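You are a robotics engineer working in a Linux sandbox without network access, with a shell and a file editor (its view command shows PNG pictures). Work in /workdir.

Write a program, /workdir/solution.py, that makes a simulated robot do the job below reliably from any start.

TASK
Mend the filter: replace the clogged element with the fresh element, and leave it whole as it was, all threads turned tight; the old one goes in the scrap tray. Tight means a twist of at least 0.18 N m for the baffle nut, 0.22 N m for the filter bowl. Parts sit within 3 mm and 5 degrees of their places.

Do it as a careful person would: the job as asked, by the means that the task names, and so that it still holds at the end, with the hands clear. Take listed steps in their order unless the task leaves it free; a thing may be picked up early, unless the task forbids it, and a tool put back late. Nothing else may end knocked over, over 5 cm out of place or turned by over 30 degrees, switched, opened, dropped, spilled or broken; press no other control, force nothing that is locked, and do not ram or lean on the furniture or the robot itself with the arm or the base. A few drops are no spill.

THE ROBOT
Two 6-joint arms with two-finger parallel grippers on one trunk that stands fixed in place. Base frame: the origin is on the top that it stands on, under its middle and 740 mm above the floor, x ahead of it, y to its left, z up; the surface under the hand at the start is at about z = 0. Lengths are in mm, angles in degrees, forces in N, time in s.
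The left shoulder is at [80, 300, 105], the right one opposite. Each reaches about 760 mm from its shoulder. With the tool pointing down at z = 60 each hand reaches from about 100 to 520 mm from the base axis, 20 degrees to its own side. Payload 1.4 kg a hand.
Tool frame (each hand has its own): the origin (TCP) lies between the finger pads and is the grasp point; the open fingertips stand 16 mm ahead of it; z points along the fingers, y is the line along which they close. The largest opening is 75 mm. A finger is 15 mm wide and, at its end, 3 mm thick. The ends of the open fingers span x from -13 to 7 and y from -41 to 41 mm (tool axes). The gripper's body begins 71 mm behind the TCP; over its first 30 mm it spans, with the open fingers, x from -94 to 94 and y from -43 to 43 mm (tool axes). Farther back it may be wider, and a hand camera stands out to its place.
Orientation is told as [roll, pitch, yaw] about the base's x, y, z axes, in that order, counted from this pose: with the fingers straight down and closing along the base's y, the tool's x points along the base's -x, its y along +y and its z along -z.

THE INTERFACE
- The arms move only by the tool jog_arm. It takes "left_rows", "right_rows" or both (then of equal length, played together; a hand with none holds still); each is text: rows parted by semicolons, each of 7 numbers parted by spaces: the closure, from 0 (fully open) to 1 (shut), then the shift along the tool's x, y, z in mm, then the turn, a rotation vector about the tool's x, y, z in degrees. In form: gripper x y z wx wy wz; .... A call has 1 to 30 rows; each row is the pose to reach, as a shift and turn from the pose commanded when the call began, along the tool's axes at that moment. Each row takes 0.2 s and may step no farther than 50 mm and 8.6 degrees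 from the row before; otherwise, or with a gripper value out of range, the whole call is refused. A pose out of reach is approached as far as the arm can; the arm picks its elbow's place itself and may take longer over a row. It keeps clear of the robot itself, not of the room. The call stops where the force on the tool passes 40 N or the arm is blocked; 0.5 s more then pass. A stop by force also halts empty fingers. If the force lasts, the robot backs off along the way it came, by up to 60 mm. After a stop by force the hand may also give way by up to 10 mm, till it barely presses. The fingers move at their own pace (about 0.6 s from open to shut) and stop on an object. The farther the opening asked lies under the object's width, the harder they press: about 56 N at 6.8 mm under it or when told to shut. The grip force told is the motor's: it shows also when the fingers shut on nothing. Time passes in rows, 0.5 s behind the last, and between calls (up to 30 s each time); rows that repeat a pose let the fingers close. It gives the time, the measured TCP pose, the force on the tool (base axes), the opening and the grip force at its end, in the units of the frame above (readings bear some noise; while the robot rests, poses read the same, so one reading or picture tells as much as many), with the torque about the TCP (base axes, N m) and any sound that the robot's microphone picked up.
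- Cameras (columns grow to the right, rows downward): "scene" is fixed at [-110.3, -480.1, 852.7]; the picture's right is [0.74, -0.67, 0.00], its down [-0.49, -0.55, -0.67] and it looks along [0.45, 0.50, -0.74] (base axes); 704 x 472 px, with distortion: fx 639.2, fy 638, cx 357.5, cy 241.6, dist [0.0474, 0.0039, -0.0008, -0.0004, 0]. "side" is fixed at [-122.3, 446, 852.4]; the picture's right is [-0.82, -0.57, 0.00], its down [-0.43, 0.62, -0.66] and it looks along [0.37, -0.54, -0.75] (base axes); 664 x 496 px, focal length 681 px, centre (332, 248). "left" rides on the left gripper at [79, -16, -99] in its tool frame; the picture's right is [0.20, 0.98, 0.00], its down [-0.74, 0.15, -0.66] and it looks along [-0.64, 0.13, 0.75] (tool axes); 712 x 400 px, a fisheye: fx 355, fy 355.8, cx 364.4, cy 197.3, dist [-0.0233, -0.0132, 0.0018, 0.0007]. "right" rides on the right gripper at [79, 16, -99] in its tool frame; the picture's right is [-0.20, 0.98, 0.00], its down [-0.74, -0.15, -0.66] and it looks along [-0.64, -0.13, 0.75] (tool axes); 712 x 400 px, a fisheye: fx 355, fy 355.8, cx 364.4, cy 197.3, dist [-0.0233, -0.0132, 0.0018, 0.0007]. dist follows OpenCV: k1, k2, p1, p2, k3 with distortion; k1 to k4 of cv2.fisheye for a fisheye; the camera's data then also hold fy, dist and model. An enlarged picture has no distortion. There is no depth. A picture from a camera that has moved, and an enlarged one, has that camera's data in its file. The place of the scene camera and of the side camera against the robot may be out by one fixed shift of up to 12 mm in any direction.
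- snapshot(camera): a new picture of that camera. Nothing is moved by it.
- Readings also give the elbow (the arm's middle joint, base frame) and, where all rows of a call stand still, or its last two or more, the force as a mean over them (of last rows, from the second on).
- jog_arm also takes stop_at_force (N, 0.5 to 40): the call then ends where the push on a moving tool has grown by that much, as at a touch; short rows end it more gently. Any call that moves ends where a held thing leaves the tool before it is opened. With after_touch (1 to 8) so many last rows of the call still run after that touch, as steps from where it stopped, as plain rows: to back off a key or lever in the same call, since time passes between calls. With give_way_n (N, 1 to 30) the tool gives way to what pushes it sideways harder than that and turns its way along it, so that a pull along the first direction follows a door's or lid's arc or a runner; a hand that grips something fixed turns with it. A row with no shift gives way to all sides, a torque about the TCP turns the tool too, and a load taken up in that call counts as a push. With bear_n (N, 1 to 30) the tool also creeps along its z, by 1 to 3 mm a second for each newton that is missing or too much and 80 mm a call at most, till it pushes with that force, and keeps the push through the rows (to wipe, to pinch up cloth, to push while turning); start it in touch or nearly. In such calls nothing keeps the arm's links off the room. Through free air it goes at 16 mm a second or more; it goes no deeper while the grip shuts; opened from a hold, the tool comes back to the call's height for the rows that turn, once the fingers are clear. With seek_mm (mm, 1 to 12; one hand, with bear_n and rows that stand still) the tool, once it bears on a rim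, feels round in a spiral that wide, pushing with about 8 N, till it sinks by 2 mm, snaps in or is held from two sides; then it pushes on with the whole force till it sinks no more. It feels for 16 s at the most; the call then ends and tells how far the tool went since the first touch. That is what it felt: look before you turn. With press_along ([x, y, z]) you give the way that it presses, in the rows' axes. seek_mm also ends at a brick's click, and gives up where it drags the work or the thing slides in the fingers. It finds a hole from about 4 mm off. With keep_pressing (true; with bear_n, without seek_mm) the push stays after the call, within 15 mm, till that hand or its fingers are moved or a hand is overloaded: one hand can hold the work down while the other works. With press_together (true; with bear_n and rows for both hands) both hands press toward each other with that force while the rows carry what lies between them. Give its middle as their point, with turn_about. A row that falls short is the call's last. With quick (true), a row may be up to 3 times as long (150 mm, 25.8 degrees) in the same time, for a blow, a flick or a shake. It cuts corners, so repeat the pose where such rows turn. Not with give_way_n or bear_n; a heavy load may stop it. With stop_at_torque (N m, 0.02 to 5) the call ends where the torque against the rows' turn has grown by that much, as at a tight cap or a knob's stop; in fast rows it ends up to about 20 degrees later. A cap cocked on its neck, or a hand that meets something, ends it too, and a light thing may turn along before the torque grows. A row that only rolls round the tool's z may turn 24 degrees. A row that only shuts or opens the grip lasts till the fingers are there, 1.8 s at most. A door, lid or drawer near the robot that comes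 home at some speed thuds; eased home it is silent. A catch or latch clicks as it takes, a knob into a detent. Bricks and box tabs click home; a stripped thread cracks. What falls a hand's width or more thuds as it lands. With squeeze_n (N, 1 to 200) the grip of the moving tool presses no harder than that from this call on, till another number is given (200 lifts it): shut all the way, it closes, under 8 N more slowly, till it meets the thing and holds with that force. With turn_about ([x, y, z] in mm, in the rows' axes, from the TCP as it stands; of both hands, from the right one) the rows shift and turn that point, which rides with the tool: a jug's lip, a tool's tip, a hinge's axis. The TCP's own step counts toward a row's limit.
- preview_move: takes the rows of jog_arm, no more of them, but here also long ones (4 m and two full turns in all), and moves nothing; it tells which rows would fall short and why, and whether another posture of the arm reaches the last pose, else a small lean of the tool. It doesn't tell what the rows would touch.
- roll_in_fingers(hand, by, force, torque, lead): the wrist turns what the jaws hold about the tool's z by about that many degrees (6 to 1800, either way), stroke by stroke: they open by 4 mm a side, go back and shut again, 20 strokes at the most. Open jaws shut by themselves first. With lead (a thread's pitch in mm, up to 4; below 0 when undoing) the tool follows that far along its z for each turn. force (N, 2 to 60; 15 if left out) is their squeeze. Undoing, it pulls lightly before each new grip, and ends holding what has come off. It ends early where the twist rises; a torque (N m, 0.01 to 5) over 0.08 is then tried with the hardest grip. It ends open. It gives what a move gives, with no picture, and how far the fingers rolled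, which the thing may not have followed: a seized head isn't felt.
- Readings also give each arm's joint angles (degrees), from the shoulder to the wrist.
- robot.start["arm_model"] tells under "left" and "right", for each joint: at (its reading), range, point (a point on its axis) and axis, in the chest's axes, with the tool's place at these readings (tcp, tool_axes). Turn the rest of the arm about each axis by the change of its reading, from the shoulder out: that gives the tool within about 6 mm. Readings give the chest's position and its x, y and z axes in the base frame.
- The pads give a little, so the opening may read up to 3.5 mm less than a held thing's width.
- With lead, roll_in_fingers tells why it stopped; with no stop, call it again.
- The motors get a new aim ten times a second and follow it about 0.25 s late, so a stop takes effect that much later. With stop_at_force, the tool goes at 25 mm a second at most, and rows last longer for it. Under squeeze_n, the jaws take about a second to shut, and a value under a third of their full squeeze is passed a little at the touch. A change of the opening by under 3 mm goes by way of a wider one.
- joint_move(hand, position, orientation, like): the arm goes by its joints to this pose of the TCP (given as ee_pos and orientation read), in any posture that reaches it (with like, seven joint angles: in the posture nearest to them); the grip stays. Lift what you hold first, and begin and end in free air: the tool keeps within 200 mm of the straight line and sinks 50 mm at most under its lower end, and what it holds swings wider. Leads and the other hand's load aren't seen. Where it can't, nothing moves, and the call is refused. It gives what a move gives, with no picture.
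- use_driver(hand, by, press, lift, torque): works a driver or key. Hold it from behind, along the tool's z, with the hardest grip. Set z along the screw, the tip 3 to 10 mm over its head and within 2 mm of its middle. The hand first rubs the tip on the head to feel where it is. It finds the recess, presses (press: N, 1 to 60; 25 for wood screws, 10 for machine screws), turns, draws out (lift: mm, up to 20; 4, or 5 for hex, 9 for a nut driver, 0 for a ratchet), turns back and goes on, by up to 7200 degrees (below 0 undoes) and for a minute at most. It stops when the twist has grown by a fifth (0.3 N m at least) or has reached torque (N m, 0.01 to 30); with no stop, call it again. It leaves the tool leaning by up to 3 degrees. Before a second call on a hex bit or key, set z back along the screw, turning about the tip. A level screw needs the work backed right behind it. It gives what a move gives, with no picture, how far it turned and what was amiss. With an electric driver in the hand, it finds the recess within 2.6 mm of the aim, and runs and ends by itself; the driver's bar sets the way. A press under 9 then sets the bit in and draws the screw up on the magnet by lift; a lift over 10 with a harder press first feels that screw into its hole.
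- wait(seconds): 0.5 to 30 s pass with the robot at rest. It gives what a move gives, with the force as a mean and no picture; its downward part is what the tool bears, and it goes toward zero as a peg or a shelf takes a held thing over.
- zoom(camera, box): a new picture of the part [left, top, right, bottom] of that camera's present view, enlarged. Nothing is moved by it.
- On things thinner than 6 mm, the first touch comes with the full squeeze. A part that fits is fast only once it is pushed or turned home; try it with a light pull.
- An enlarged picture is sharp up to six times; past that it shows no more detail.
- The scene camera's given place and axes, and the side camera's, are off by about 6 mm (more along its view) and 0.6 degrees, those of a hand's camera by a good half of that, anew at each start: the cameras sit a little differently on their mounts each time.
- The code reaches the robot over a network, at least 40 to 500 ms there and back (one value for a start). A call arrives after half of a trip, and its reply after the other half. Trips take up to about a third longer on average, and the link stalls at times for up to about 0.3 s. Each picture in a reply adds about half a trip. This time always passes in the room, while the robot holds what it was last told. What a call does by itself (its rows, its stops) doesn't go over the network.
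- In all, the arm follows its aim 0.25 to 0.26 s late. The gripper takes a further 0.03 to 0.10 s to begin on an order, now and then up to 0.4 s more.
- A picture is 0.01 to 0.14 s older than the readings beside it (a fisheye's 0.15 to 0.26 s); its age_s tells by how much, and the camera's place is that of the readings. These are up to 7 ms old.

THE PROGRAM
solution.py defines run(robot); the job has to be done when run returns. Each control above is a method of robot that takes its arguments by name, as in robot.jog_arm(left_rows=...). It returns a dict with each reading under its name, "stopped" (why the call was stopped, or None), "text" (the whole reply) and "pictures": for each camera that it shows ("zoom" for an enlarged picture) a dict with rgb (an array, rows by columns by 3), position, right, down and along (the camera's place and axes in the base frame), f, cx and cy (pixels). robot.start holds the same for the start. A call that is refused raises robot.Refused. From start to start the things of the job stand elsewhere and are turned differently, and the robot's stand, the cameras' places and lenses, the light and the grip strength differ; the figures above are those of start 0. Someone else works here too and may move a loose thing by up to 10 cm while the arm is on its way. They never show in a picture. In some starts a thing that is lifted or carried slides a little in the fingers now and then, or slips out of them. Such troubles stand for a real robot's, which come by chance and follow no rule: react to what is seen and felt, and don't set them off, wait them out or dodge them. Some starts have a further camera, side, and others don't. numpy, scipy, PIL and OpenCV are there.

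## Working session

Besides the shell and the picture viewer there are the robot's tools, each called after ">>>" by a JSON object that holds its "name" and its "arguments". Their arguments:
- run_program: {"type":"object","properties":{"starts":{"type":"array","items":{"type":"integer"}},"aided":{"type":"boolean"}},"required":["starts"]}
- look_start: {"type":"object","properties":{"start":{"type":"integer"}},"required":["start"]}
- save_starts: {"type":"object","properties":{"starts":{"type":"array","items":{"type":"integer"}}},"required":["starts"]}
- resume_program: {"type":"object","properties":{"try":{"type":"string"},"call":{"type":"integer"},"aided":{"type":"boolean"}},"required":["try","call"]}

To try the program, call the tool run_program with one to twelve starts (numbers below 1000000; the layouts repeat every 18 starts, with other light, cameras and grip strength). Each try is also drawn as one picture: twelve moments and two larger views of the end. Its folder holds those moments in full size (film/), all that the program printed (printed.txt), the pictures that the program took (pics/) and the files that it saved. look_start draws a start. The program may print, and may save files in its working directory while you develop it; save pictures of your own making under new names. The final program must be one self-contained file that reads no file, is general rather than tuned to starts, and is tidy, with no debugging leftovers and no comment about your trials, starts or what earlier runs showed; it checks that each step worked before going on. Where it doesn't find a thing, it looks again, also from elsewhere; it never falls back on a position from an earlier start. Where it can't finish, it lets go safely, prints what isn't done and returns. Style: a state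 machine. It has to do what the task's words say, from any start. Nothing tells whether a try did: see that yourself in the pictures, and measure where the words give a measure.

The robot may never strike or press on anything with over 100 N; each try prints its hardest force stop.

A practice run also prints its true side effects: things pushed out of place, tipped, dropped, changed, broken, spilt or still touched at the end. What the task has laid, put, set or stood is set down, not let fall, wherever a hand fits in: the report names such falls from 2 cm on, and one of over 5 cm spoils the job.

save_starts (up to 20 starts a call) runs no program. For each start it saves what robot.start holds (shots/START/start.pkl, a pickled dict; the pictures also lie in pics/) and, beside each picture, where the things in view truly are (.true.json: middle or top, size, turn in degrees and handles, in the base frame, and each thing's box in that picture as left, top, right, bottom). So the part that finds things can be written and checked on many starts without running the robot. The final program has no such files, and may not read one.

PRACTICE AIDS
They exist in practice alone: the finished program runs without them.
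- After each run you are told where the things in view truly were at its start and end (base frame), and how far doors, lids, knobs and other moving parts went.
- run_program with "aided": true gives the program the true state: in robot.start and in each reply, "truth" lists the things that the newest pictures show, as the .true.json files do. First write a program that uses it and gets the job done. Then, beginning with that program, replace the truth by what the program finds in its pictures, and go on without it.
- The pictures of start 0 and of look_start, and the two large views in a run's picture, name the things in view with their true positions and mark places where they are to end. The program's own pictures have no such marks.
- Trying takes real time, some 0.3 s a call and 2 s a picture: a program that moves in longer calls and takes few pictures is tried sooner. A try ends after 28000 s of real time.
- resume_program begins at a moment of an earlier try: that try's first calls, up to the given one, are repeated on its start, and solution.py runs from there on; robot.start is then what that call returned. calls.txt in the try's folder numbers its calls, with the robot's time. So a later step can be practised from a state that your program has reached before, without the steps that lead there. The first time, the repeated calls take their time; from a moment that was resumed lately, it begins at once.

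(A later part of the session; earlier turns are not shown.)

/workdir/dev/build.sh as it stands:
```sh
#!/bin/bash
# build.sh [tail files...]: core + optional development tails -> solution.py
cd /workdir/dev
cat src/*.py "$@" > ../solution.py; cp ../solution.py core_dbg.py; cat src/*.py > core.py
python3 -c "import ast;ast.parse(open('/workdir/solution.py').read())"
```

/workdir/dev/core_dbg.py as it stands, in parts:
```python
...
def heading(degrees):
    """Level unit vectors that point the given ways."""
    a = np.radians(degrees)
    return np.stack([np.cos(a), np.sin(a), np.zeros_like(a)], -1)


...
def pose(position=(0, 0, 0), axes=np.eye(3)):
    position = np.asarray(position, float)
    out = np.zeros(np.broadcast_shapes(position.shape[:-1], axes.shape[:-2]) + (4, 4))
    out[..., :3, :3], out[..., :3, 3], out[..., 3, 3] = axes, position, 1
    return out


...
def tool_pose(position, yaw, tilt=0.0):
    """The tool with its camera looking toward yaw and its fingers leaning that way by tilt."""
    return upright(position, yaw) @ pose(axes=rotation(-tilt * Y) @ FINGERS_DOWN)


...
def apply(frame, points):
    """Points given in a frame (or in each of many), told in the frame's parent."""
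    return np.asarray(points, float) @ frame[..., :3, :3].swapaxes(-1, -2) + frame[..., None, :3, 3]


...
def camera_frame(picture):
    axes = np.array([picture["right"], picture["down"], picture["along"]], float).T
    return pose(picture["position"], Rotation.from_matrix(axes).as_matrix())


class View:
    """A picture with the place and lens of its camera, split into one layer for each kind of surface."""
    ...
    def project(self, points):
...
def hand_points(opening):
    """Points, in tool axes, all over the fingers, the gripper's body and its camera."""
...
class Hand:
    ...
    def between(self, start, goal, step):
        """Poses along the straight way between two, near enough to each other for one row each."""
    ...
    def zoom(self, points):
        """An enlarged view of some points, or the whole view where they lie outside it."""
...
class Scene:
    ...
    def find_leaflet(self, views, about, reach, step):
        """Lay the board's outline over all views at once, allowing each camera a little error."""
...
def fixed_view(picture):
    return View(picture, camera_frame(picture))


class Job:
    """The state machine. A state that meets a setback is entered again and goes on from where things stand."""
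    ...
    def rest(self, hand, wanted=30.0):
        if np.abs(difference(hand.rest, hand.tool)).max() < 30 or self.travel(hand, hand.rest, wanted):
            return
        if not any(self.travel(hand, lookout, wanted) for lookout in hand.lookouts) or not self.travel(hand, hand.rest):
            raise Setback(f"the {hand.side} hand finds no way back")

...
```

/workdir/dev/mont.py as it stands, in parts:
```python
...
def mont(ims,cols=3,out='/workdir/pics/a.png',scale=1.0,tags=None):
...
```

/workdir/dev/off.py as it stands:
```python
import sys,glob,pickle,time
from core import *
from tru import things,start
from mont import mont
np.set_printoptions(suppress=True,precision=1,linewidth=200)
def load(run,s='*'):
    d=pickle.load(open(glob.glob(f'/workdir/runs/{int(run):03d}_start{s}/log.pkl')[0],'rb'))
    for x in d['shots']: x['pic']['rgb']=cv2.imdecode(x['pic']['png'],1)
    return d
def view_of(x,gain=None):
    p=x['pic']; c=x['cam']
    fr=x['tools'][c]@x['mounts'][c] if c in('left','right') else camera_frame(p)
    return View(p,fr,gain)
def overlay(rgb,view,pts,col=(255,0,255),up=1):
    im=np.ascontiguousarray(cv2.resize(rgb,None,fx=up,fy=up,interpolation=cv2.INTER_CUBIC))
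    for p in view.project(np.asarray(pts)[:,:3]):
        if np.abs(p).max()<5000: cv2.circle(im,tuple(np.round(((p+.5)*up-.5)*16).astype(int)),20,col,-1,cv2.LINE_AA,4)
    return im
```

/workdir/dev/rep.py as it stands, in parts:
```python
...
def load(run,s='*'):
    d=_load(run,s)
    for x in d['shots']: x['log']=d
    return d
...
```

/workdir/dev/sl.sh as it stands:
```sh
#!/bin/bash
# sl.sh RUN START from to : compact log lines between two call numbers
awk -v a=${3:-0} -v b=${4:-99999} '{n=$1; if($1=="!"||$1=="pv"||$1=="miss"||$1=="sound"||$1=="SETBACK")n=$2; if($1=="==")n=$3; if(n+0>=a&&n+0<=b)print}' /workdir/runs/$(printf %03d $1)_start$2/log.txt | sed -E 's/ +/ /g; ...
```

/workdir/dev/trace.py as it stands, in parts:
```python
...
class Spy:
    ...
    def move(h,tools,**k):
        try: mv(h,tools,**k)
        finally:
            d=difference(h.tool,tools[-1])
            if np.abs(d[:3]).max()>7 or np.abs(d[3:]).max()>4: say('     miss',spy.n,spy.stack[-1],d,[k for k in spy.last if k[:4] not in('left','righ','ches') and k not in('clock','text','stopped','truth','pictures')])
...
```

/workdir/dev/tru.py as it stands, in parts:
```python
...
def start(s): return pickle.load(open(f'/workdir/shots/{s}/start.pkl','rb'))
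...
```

```bash
cd /workdir/dev; for s in 71 35; do sed -n '/^limits/,$p' ../runs/031_start$s/log.txt | cut -c1-200; done; grep -c spot ../runs/031_start35/log.txt; ./sl.sh 31 35 0 80 150 | grep -E "spot|SETB|find "
```

```text
limits [[-148.0, 173.0], [-88.0, 118.0], [2.0, 175.0], [-88.0, 88.0], [2.0, 178.0], [-118.0, 118.0]] foot [ 129.1 -256.1    0. ] [ 136.1 -266.7   20. ] base [  56.9 -313.    -3. ]
right asides range(-90, 91, 15)
right hand would fall short: row 1, 2, 3 (row 1: joint 4 at its end (1 is at the shoulder); short by 159.0 mm and 41.0 degrees; no clear posture reaches the last pose from here)
right hand would fall short: row 1, 2 (row 1: joint 4 at its end (1 is at the shoulder); short by 163.0 mm and 41.0 degrees; another posture of the arm reaches the last pose)
right hand would fall short: row 1, 2 (row 1: joint 4 at its end (1 is at the shoulder); short by 165.0 mm and 43.0 degrees; another posture of the arm reaches the last pose)
right hand would fall short: row 1, 2 (row 1: joint 4 at its end (1 is at the shoulder); short by 167.0 mm and 48.0 degrees; another posture of the arm reaches the last pose)
right hand would fall short: row 1, 2 (row 1: joint 4 at its end (1 is at the shoulder); short by 169.0 mm and 54.0 degrees; another posture of the arm reaches the last pose)
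right hand would fall short: row 1, 2 (row 1: joint 4 at its end (1 is at the shoulder); short by 167.0 mm and 62.0 degrees; another posture of the arm reaches the last pose)
right hand would fall short: row 1, 2 (row 1: joint 4 at its end (1 is at the shoulder); short by 166.0 mm and 69.0 degrees; another posture of the arm reaches the last pose)
right hand would fall short: row 1, 2, 3 (row 1: joint 4 at its end (1 is at the shoulder); short by 163.0 mm and 76.0 degrees; no clear posture reaches the last pose from here; it does with the tool 
right hand would fall short: row 1, 2, 3 (row 1: joint 4 at its end (1 is at the shoulder); short by 159.0 mm and 83.0 degrees; no clear posture reaches the last pose from here; it does with the tool 
right hand would fall short: row 1, 2, 3 (row 1: joint 4 at its end (1 is at the shoulder); short by 152.0 mm and 86.0 degrees; no clear posture reaches the last pose from here)
right hand would fall short: row 1, 2, 3 (row 1: joint 4 at its end (1 is at the shoulder); short by 143.0 mm and 89.0 degrees; no clear posture reaches the last pose from here)
right hand would fall short: row 1, 2, 3 (row 1: joint 4 at its end (1 is at the shoulder); short by 129.0 mm and 87.0 degrees; no clear posture reaches the last pose from here)
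right hand would fall short: row 1, 2, 3 (row 1: joint 4 at its end (1 is at the shoulder); short by 107.0 mm and 79.0 degrees; no clear posture reaches the last pose from here)
 -55 r1?n -8/12  r1? -5/14  r1? -6/11  r1?  1/8   r1?  3/6   r1?  3/5   r1? -6/4  r1?n-48/4  r1?n-48/5  r1?n  3/7  r1?n -1/9  r1?n -6/11 r1?n-14/14
right hand would fall short: row 1, 2, 3 (row 1: joint 4 at its end (1 is at the shoulder); short by 142.0 mm and 29.0 degrees; another posture of the arm reaches the last pose)
right hand would fall short: row 1, 2 (row 1: joint 4 at its end (1 is at the shoulder); short by 145.0 mm and 32.0 degrees; another posture of the arm reaches the last pose)
right hand would fall short: row 1, 2 (row 1: joint 4 at its end (1 is at the shoulder); short by 145.0 mm and 36.0 degrees; another posture of the arm reaches the last pose)
right hand would fall short: row 1, 2 (row 1: joint 4 at its end (1 is at the shoulder); short by 150.0 mm and 44.0 degrees; another posture of the arm reaches the last pose)
right hand would fall short: row 1, 2 (row 1: joint 4 at its end (1 is at the shoulder); short by 145.0 mm and 50.0 degrees; another posture of the arm reaches the last pose)
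right hand would fall short: row 1, 2 (row 1: joint 4 at its end (1 is at the shoulder); short by 148.0 mm and 59.0 degrees; another posture of the arm reaches the last pose)
right hand would fall short: row 1, 2, 3 (row 1: joint 4 at its end (1 is at the shoulder); short by 142.0 mm and 64.0 degrees; no clear posture reaches the last pose from here; it does with the tool 
right hand would fall short: row 1, 2, 3 (row 1: joint 4 at its end (1 is at the shoulder); short by 134.0 mm and 68.0 degrees; no clear posture reaches the last pose from here)
right hand would fall short: row 1, 2, 3 (row 1: joint 4 at its end (1 is at the shoulder); short by 125.0 mm and 71.0 degrees; no clear posture reaches the last pose from here)
right hand would fall short: row 1, 2, 3 (row 1: joint 4 at its end (1 is at the shoulder); short by 111.0 mm and 69.0 degrees; no clear posture reaches the last pose from here)
right hand would fall short: row 1, 2, 3 (row 1: joint 4 at its end (1 is at the shoulder); short by 71.0 mm and 49.0 degrees; no clear posture reaches the last pose from here)
 -45 r2Bn -5/9   r1? -1/14  r1? -4/14  r1? -5/12  r1?  1/10  r1? 11/9   r1? 13/9  r1?n-16/9  r1?n-14/9  r1?n -1/11 r1?n -6/12 r1?n -2/14 r2Bn -5/13
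right hand would fall short: row 1 (row 1: joint 4 at its end (1 is at the shoulder); short by 95.0 mm and 21.0 degrees; another posture of the arm reaches the last pose)
right hand would fall short: row 1 (row 1: joint 4 at its end (1 is at the shoulder); short by 103.0 mm and 28.0 degrees; another posture of the arm reaches the last pose)
right hand would fall short: row 1 (row 1: joint 4 at its end (1 is at the shoulder); short by 109.0 mm and 35.0 degrees; another posture of the arm reaches the last pose)
right hand would fall short: row 1 (row 1: joint 4 at its end (1 is at the shoulder); short by 103.0 mm and 39.0 degrees; another posture of the arm reaches the last pose)
right hand would fall short: row 1, 3 (row 1: joint 4 at its end (1 is at the shoulder); short by 99.0 mm and 43.0 degrees; no clear posture reaches the last pose from here; it does with the tool turn
right hand would fall short: row 1, 3 (row 1: joint 4 at its end (1 is at the shoulder); short by 86.0 mm and 43.0 degrees; no clear posture reaches the last pose from here)
right hand would fall short: row 1, 3 (row 1: joint 4 at its end (1 is at the shoulder); short by 55.0 mm and 31.0 degrees; no clear posture reaches the last pose from here)
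 -35 r2Bn -6/7  r2Bn -5/11  r2B -4/15  r1?-12/15  r1?-13/14  r1? -3/13  r1?  2/13 r1?n -3/13 r1?n -4/13 r1?n-14/14 r2Bn -9/15 r2Bn -5/14 r2Bn -6/10
 -25 r2Bn -7/5  r2Bn -8/8  r2Bn -9/12  r2B -9/14   ok-22/17 r3Bn-14/17 r3Bn-10/16 r3Bn-10/16 r3Bn-15/17 r3Bn-21/16 r2Bn -9/14 r2Bn -8/11 r2Bn -7/7 
 -15 r2Bn-15/3  r2Bn -8/6  r2Bn-16/9   r2B-16/11   ok-19/13 r3Bn-15/14 r2Bn-16/14 r2Bn-15/14 r2Bn-20/13 r2Bn-16/12 r2Bn-16/10 r2Bn -8/8  r2Bn-15/6 
   0 r2Bn-17/3  r2Bn-17/4  r2Bn-15/5  r2Bn-29/6    ok-32/7  r3Bn-32/7  r2Bn-32/7  r2Bn-32/7  r2Bn-32/7  r2Bn-29/7  r2Bn-15/6  r2Bn-17/5  r2Bn-17/4 
left asides range(-75, 31, 15)
left hand would fall short: row 1, 2, 3 (row 1: joint 4 at its end (1 is at the shoulder); short by 504.0 mm and 132.0 degrees; no clear posture reaches the last pose from here)
  35    .     r1?n  7/6  r3Bn  3/31 r2On  2/42 r2On -6/48 r2On-15/51 r2On-16/49 r2On-18/44
left hand would fall short: row 1, 2, 3 (row 1: joint 4 at its end (1 is at the shoulder); short by 527.0 mm and 136.0 degrees; no clear posture reaches the last pose from here)
  42    .     r1?n 15/22 r3Bn 11/43 r3Bn  8/55 r2On  4/61 r2On -7/63 r2On-13/62 r2On-18/56
left hand would fall short: row 1, 2, 3 (row 1: joint 4 at its end (1 is at the shoulder); short by 536.0 mm and 138.0 degrees; no clear posture reaches the last pose from here)
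  50    .     r1?n  8/33 r3Bn 10/43 r3Bn  5/54 r2On  7/60 r2On  3/58 r2On -7/59 r2On-19/58
left hand would fall short: row 1, 2, 3 (row 1: joint 4 at its end (1 is at the shoulder); short by 540.0 mm and 140.0 degrees; no clear posture reaches the last pose from here)
  58    .     r1?n -2/27 r3Bn -2/36 r3Bn -2/49 r2On -2/50 r2On -2/47 r2On -6/49 r2On-25/54
left asides range(-75, 31, 15)
left hand would fall short: row 1, 2, 3 (row 1: joint 4 at its end (1 is at the shoulder); short by 504.0 mm and 132.0 degrees; no clear posture reaches the last pose from here)
  35    .     r1?n  7/6  r3Bn  3/31 r2On  2/42 r2On -6/48 r2On-15/51 r2On-16/49 r2On-18/44
left hand would fall short: row 1, 2, 3 (row 1: joint 4 at its end (1 is at the shoulder); short by 527.0 mm and 136.0 degrees; no clear posture reaches the last pose from here)
  42    .     r1?n 15/22 r3Bn 11/43 r3Bn  8/55 r3Bn  4/61 r2On -7/63 r2On-13/62 r2On-18/56
left hand would fall short: row 1, 2, 3 (row 1: joint 4 at its end (1 is at the shoulder); short by 536.0 mm and 138.0 degrees; no clear posture reaches the last pose from here)
  50    .     r1?n  8/33 r3Bn 10/43 r3Bn  5/54 r3Bn  7/60 r3Bn  3/58 r2On -7/59 r2On-19/58
left hand would fall short: row 1, 2, 3 (row 1: joint 4 at its end (1 is at the shoulder); short by 540.0 mm and 140.0 degrees; no clear posture reaches the last pose from here)
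  58    .     r1?n -2/27 r3Bn -2/36 r3Bn -2/49 r3Bn -2/50 r3Bn -2/47 r3Bn -6/49 r2On-25/54
END 66 124.8 Tue Dec 22 04:30:08 2026 Tue Dec 22 04:33:49 2026
limits [[-148.0, 173.0], [-88.0, 118.0], [2.0, 175.0], [-88.0, 88.0], [2.0, 178.0], [-118.0, 118.0]] foot [ 130.1 -257.4    0. ] [ 136.9 -267.7   20. ] base [  55.8 -313.5   -4.1]
right asides range(-90, 91, 15)
right hand would fall short: row 1, 2, 3 (row 1: joint 4 at its end (1 is at the shoulder); short by 152.0 mm and 39.0 degrees; no clear posture reaches the last pose from here)
right hand would fall short: row 1, 2, 3 (row 1: joint 4 at its end (1 is at the shoulder); short by 154.0 mm and 39.0 degrees; another posture of the arm reaches the last pose)
right hand would fall short: row 1, 2 (row 1: joint 4 at its end (1 is at the shoulder); short by 160.0 mm and 42.0 degrees; another posture of the arm reaches the last pose)
right hand would fall short: row 1, 2 (row 1: joint 4 at its end (1 is at the shoulder); short by 162.0 mm and 47.0 degrees; another posture of the arm reaches the last pose)
right hand would fall short: row 1, 2 (row 1: joint 4 at its end (1 is at the shoulder); short by 163.0 mm and 53.0 degrees; another posture of the arm reaches the last pose)
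right hand would fall short: row 1, 2 (row 1: joint 4 at its end (1 is at the shoulder); short by 160.0 mm and 59.0 degrees; another posture of the arm reaches the last pose)
right hand would fall short: row 1, 2 (row 1: joint 4 at its end (1 is at the shoulder); short by 159.0 mm and 66.0 degrees; another posture of the arm reaches the last pose)
right hand would fall short: row 1, 2, 3 (row 1: joint 4 at its end (1 is at the shoulder); short by 159.0 mm and 75.0 degrees; no clear posture reaches the last pose from here; it does with the tool 
right hand would fall short: row 1, 2, 3 (row 1: joint 4 at its end (1 is at the shoulder); short by 153.0 mm and 79.0 degrees; no clear posture reaches the last pose from here; it does with the tool 
right hand would fall short: row 1, 2, 3 (row 1: joint 4 at its end (1 is at the shoulder); short by 145.0 mm and 83.0 degrees; no clear posture reaches the last pose from here)
right hand would fall short: row 1, 2, 3 (row 1: joint 4 at its end (1 is at the shoulder); short by 137.0 mm and 86.0 degrees; no clear posture reaches the last pose from here)
right hand would fall short: row 1, 2, 3 (row 1: joint 4 at its end (1 is at the shoulder); short by 122.0 mm and 83.0 degrees; no clear posture reaches the last pose from here)
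right hand would fall short: row 1, 2, 3 (row 1: joint 4 at its end (1 is at the shoulder); short by 98.0 mm and 73.0 degrees; no clear posture reaches the last pose from here)
 -55 r1?n -7/12  r1? -4/14  r1? -5/11  r1?  1/8   r1?  3/6   r1?  3/5   r1? -3/4  r1?n-43/4  r1?n-50/5  r1?n  1/7  r1?n -0/9  r1?n -6/11 r1?n-12/14
right hand would fall short: row 1, 2, 3 (row 1: joint 4 at its end (1 is at the shoulder); short by 130.0 mm and 27.0 degrees; no clear posture reaches the last pose from here; it does with the tool 
right hand would fall short: row 1, 2 (row 1: joint 4 at its end (1 is at the shoulder); short by 140.0 mm and 31.0 degrees; another posture of the arm reaches the last pose)
right hand would fall short: row 1, 2 (row 1: joint 4 at its end (1 is at the shoulder); short by 143.0 mm and 36.0 degrees; another posture of the arm reaches the last pose)
right hand would fall short: row 1, 2 (row 1: joint 4 at its end (1 is at the shoulder); short by 143.0 mm and 42.0 degrees; another posture of the arm reaches the last pose)
right hand would fall short: row 1, 2 (row 1: joint 4 at its end (1 is at the shoulder); short by 142.0 mm and 49.0 degrees; another posture of the arm reaches the last pose)
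right hand would fall short: row 1, 2 (row 1: joint 4 at its end (1 is at the shoulder); short by 138.0 mm and 55.0 degrees; another posture of the arm reaches the last pose)
right hand would fall short: row 1, 2, 3 (row 1: joint 4 at its end (1 is at the shoulder); short by 135.0 mm and 61.0 degrees; no clear posture reaches the last pose from here; it does with the tool 
right hand would fall short: row 1, 2, 3 (row 1: joint 4 at its end (1 is at the shoulder); short by 127.0 mm and 64.0 degrees; no clear posture reaches the last pose from here)
right hand would fall short: row 1, 2, 3 (row 1: joint 4 at its end (1 is at the shoulder); short by 120.0 mm and 67.0 degrees; no clear posture reaches the last pose from here)
right hand would fall short: row 1, 2, 3 (row 1: joint 4 at its end (1 is at the shoulder); short by 101.0 mm and 64.0 degrees; no clear posture reaches the last pose from here)
right hand would fall short: row 1, 2, 3 (row 1: joint 4 at its end (1 is at the shoulder); short by 63.0 mm and 43.0 degrees; no clear posture reaches the last pose from here)
 -45 r2Bn -5/9  r1?n  0/14  r1? -4/14  r1? -5/12  r1?  2/10  r1? 11/9   r1? 14/9  r1?n-14/9  r1?n-16/9  r1?n -0/11 r1?n -5/12 r1?n -2/14 r2Bn -5/13
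right hand would fall short: row 1 (row 1: joint 4 at its end (1 is at the shoulder); short by 58.0 mm and 13.0 degrees; another posture of the arm reaches the last pose)
right hand would fall short: row 1 (row 1: joint 4 at its end (1 is at the shoulder); short by 91.0 mm and 24.0 degrees; another posture of the arm reaches the last pose)
right hand would fall short: row 1 (row 1: joint 4 at its end (1 is at the shoulder); short by 96.0 mm and 31.0 degrees; another posture of the arm reaches the last pose)
right hand would fall short: row 1 (row 1: joint 4 at its end (1 is at the shoulder); short by 94.0 mm and 36.0 degrees; another posture of the arm reaches the last pose)
right hand would fall short: row 1, 3 (row 1: joint 4 at its end (1 is at the shoulder); short by 92.0 mm and 40.0 degrees; no clear posture reaches the last pose from here; it does with the tool turn
right hand would fall short: row 1, 3 (row 1: joint 4 at its end (1 is at the shoulder); short by 79.0 mm and 40.0 degrees; no clear posture reaches the last pose from here)
right hand would fall short: row 1, 3 (row 1: joint 4 at its end (1 is at the shoulder); short by 54.0 mm and 31.0 degrees; no clear posture reaches the last pose from here)
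 -35 r2Bn -5/6  r2Bn -5/11  r2B -4/15  r1?-11/15  r1?-12/14  r1? -2/13  r1?  3/13 r1?n -1/13 r1?n -3/13 r1?n-13/14 r2Bn -8/15 r2Bn -5/14 r2Bn -5/10
 -25 r2Bn -7/4  r2Bn -7/8  r2Bn -9/11  r2B -9/14   ok-22/17   ok-13/17 r3Bn -9/16 r2Bn-10/16 r3Bn-15/17 r3Bn-20/16 r2Bn -9/14 r2Bn -7/11 r2Bn -7/7 
 -15 r2Bn-14/3  r2Bn -8/6  r2Bn-16/9   r2B-16/11   ok-18/12 r3Bn-15/14 r2Bn-15/14 r2Bn-15/14 r2Bn-19/13 r2Bn-16/12 r2Bn-16/10 r2Bn -8/8  r2Bn-14/5 
   0 r2Bn-17/3  r2Bn-17/4  r2Bn-15/5  r2Bn-29/6    ok-32/7  r3Bn-32/7  r2Bn-32/7  r2Bn-32/7  r2Bn-32/7  r2Bn-29/6  r2Bn-15/6  r2Bn-17/5  r2Bn-17/4 
left asides range(-75, 31, 15)
left hand would fall short: row 1, 2, 3 (row 1: joint 4 at its end (1 is at the shoulder); short by 515.0 mm and 136.0 degrees; no clear posture reaches the last pose from here)
  35    .     r1?n  7/2  r3Bn  3/30 r2On  2/42 r2On -7/48 r2On-15/50 r2On-16/48 r2On-17/43
left hand would fall short: row 1, 2, 3 (row 1: joint 4 at its end (1 is at the shoulder); short by 532.0 mm and 139.0 degrees; no clear posture reaches the last pose from here)
  42    .     r1?n 16/21 r3Bn 11/42 r3Bn  8/54 r2On  3/61 r2On -7/63 r2On-13/61 r2On-18/55
left hand would fall short: row 1, 2, 3 (row 1: joint 4 at its end (1 is at the shoulder); short by 543.0 mm and 142.0 degrees; no clear posture reaches the last pose from here)
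  50    .     r1?n  8/32 r3Bn 11/43 r3Bn  5/53 r3On  7/60 r2On  3/58 r2On -8/60 r2On-18/58
left hand would fall short: row 1, 2, 3 (row 1: joint 4 at its end (1 is at the shoulder); short by 546.0 mm and 143.0 degrees; no clear posture reaches the last pose from here)
  58    .     r1?n -2/27 r3Bn -2/36 r3Bn -2/49 r3On -2/50 r2On -2/48 r2On -5/50 r2On-24/54
left asides range(-75, 31, 15)
left hand would fall short: row 1, 2, 3 (row 1: joint 4 at its end (1 is at the shoulder); short by 515.0 mm and 136.0 degrees; no clear posture reaches the last pose from here)
  35    .     r1?n  7/2  r3Bn  3/30 r2On  2/42 r2On -7/48 r2On-15/50 r2On-16/48 r2On-17/43
left hand would fall short: row 1, 2, 3 (row 1: joint 4 at its end (1 is at the shoulder); short by 532.0 mm and 139.0 degrees; no clear posture reaches the last pose from here)
  42    .     r1?n 16/21 r3Bn 11/42 r3Bn  8/54 r2On  3/61 r2On -7/63 r2On-13/61 r2On-18/55
left hand would fall short: row 1, 2, 3 (row 1: joint 4 at its end (1 is at the shoulder); short by 543.0 mm and 142.0 degrees; no clear posture reaches the last pose from here)
  50    .     r1?n  8/32 r3Bn 11/43 r3Bn  5/53 r3Bn  7/60 r3Bn  3/58 r2On -8/60 r2On-18/58
left hand would fall short: row 1, 2, 3 (row 1: joint 4 at its end (1 is at the shoulder); short by 546.0 mm and 143.0 degrees; no clear posture reaches the last pose from here)
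  58    .     r1?n -2/27 r3Bn -2/36 r3Bn -2/49 r3Bn -2/50 r3Bn -2/48 r3Bn -5/50 r2On-24/54
END 66 154.1 Tue Dec 22 04:30:11 2026 Tue Dec 22 04:34:16 2026
6
15 26s spot filter True q0.81 n145 me [0. 0. 0.] t0 true None
15 26s spot tray False q0.47 n14 me None true [10. 220. 13.] t0
15 26s spot fresh True q0.22 n22 me [-136.2 -204.3 20. ] t0 true [-143. -194. 20.] t0
18 38s spot tray False me None true [10. 220. 13.] t0
21 43s spot tray False me None true [10. 220. 13.] t0
43 75s spot tray True q0.81 n57 me [3.3 220.4 0. ] t0 true [10. 220. 13.] t0
```

```bash
cd /workdir/dev; cat > e17.py <<'E'

def probe(J):
    S=J.scene; R,L=J.hands
    S.find_leaflet(map(fixed_view, J.robot.start["pictures"].values()), pose(510 * X), 210, 12)
    for h in J.hands: J.rest(h,50)
    cam='side' if 'side' in J.robot.start['pictures'] else 'scene'
    v=fixed_view(J.robot.start['pictures'][cam])
    for yaw,tilt in ((-40,0),(5,0),(50,0),(95,0),(140,0)):
        J.move(R,R.between(R.tool,tool_pose(R.chain.base+240*heading(45)+160*Z,yaw,tilt),18))
        for c in ('side','scene'):
            v=fixed_view(J.robot.start['pictures'][c]); px=v.project(apply(R.tool,[[0,0,-80]]))[0]
            J.robot.zoom(camera=c,box=[int(a) for a in (*np.maximum(px-110,0),*np.minimum(px+110,v.size))])
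Job.run=probe
E
./build.sh trace.py e17.py
```

```text
(no output)
```

>>> {"name": "run_program", "arguments": {"starts": [67], "aided": true}}

```text
start 67: the program ran to its end; ended at 34 s after 19 calls; force stops 0; side effects: none; picture: runs/032_start67/film.png
truly, at the start (base frame, mm): fresh element middle [163.0, -80.0, 20.0], turned 19.0 degrees; baffle nut middle [280.0, -110.0, 99.0], turned -90.0 degrees; filter bowl middle [280.0, -110.0, 99.0], turned -90.0 degrees; clogged element middle [280.0, -110.0, 70.0], turned -90.0 degrees; scrap tray top [290.0, 110.0, 4.0], turned -90.0 degrees; scrap tray middle [290.0, 110.0, 13.0], turned -90.0 degrees; leaflet middle [626.0, -180.0, 133.0], turned -84.0 degrees
truly, at the end (base frame, mm): fresh element middle [163.0, -80.0, 20.0], turned 19.0 degrees; baffle nut middle [280.0, -110.0, 99.0], turned -90.0 degrees; filter bowl middle [280.0, -110.0, 99.0], turned -90.0 degrees; clogged element middle [280.0, -110.0, 70.0], turned -90.0 degrees; scrap tray top [290.0, 110.0, 4.0], turned -90.0 degrees; scrap tray middle [290.0, 110.0, 13.0], turned -90.0 degrees; leaflet middle [626.0, -180.0, 133.0], turned -84.0 degrees
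```

```bash
cd /workdir/dev; tail -3 ../runs/032_start67/log.txt; python3 - <<'E'
from rep import *
d=load('032',67); ims=[];tags=[]
for x in d['shots']:
    p=x['pic']; v=View(p,camera_frame(p),np.ones(3)); T=x['hands']['right']['tool']
    rgb=np.clip(p['rgb']*1.6,0,255).astype(np.uint8)
    im=overlay(rgb,v,apply(T,hand_points(75)[-32:]),(255,0,255)); im=overlay(im,v,apply(T,[[79,16,-99],[0,37,16],[0,-37,16]]),(0,255,0))
    ims.append(cv2.resize(im,(420,420),interpolation=cv2.INTER_AREA)); tags.append(str(x['n']))
mont(ims[:9],cols=3,tags=tags)
E
```

```text
END 19 32.9 Tue Dec 22 04:41:40 2026 Tue Dec 22 04:42:33 2026
```

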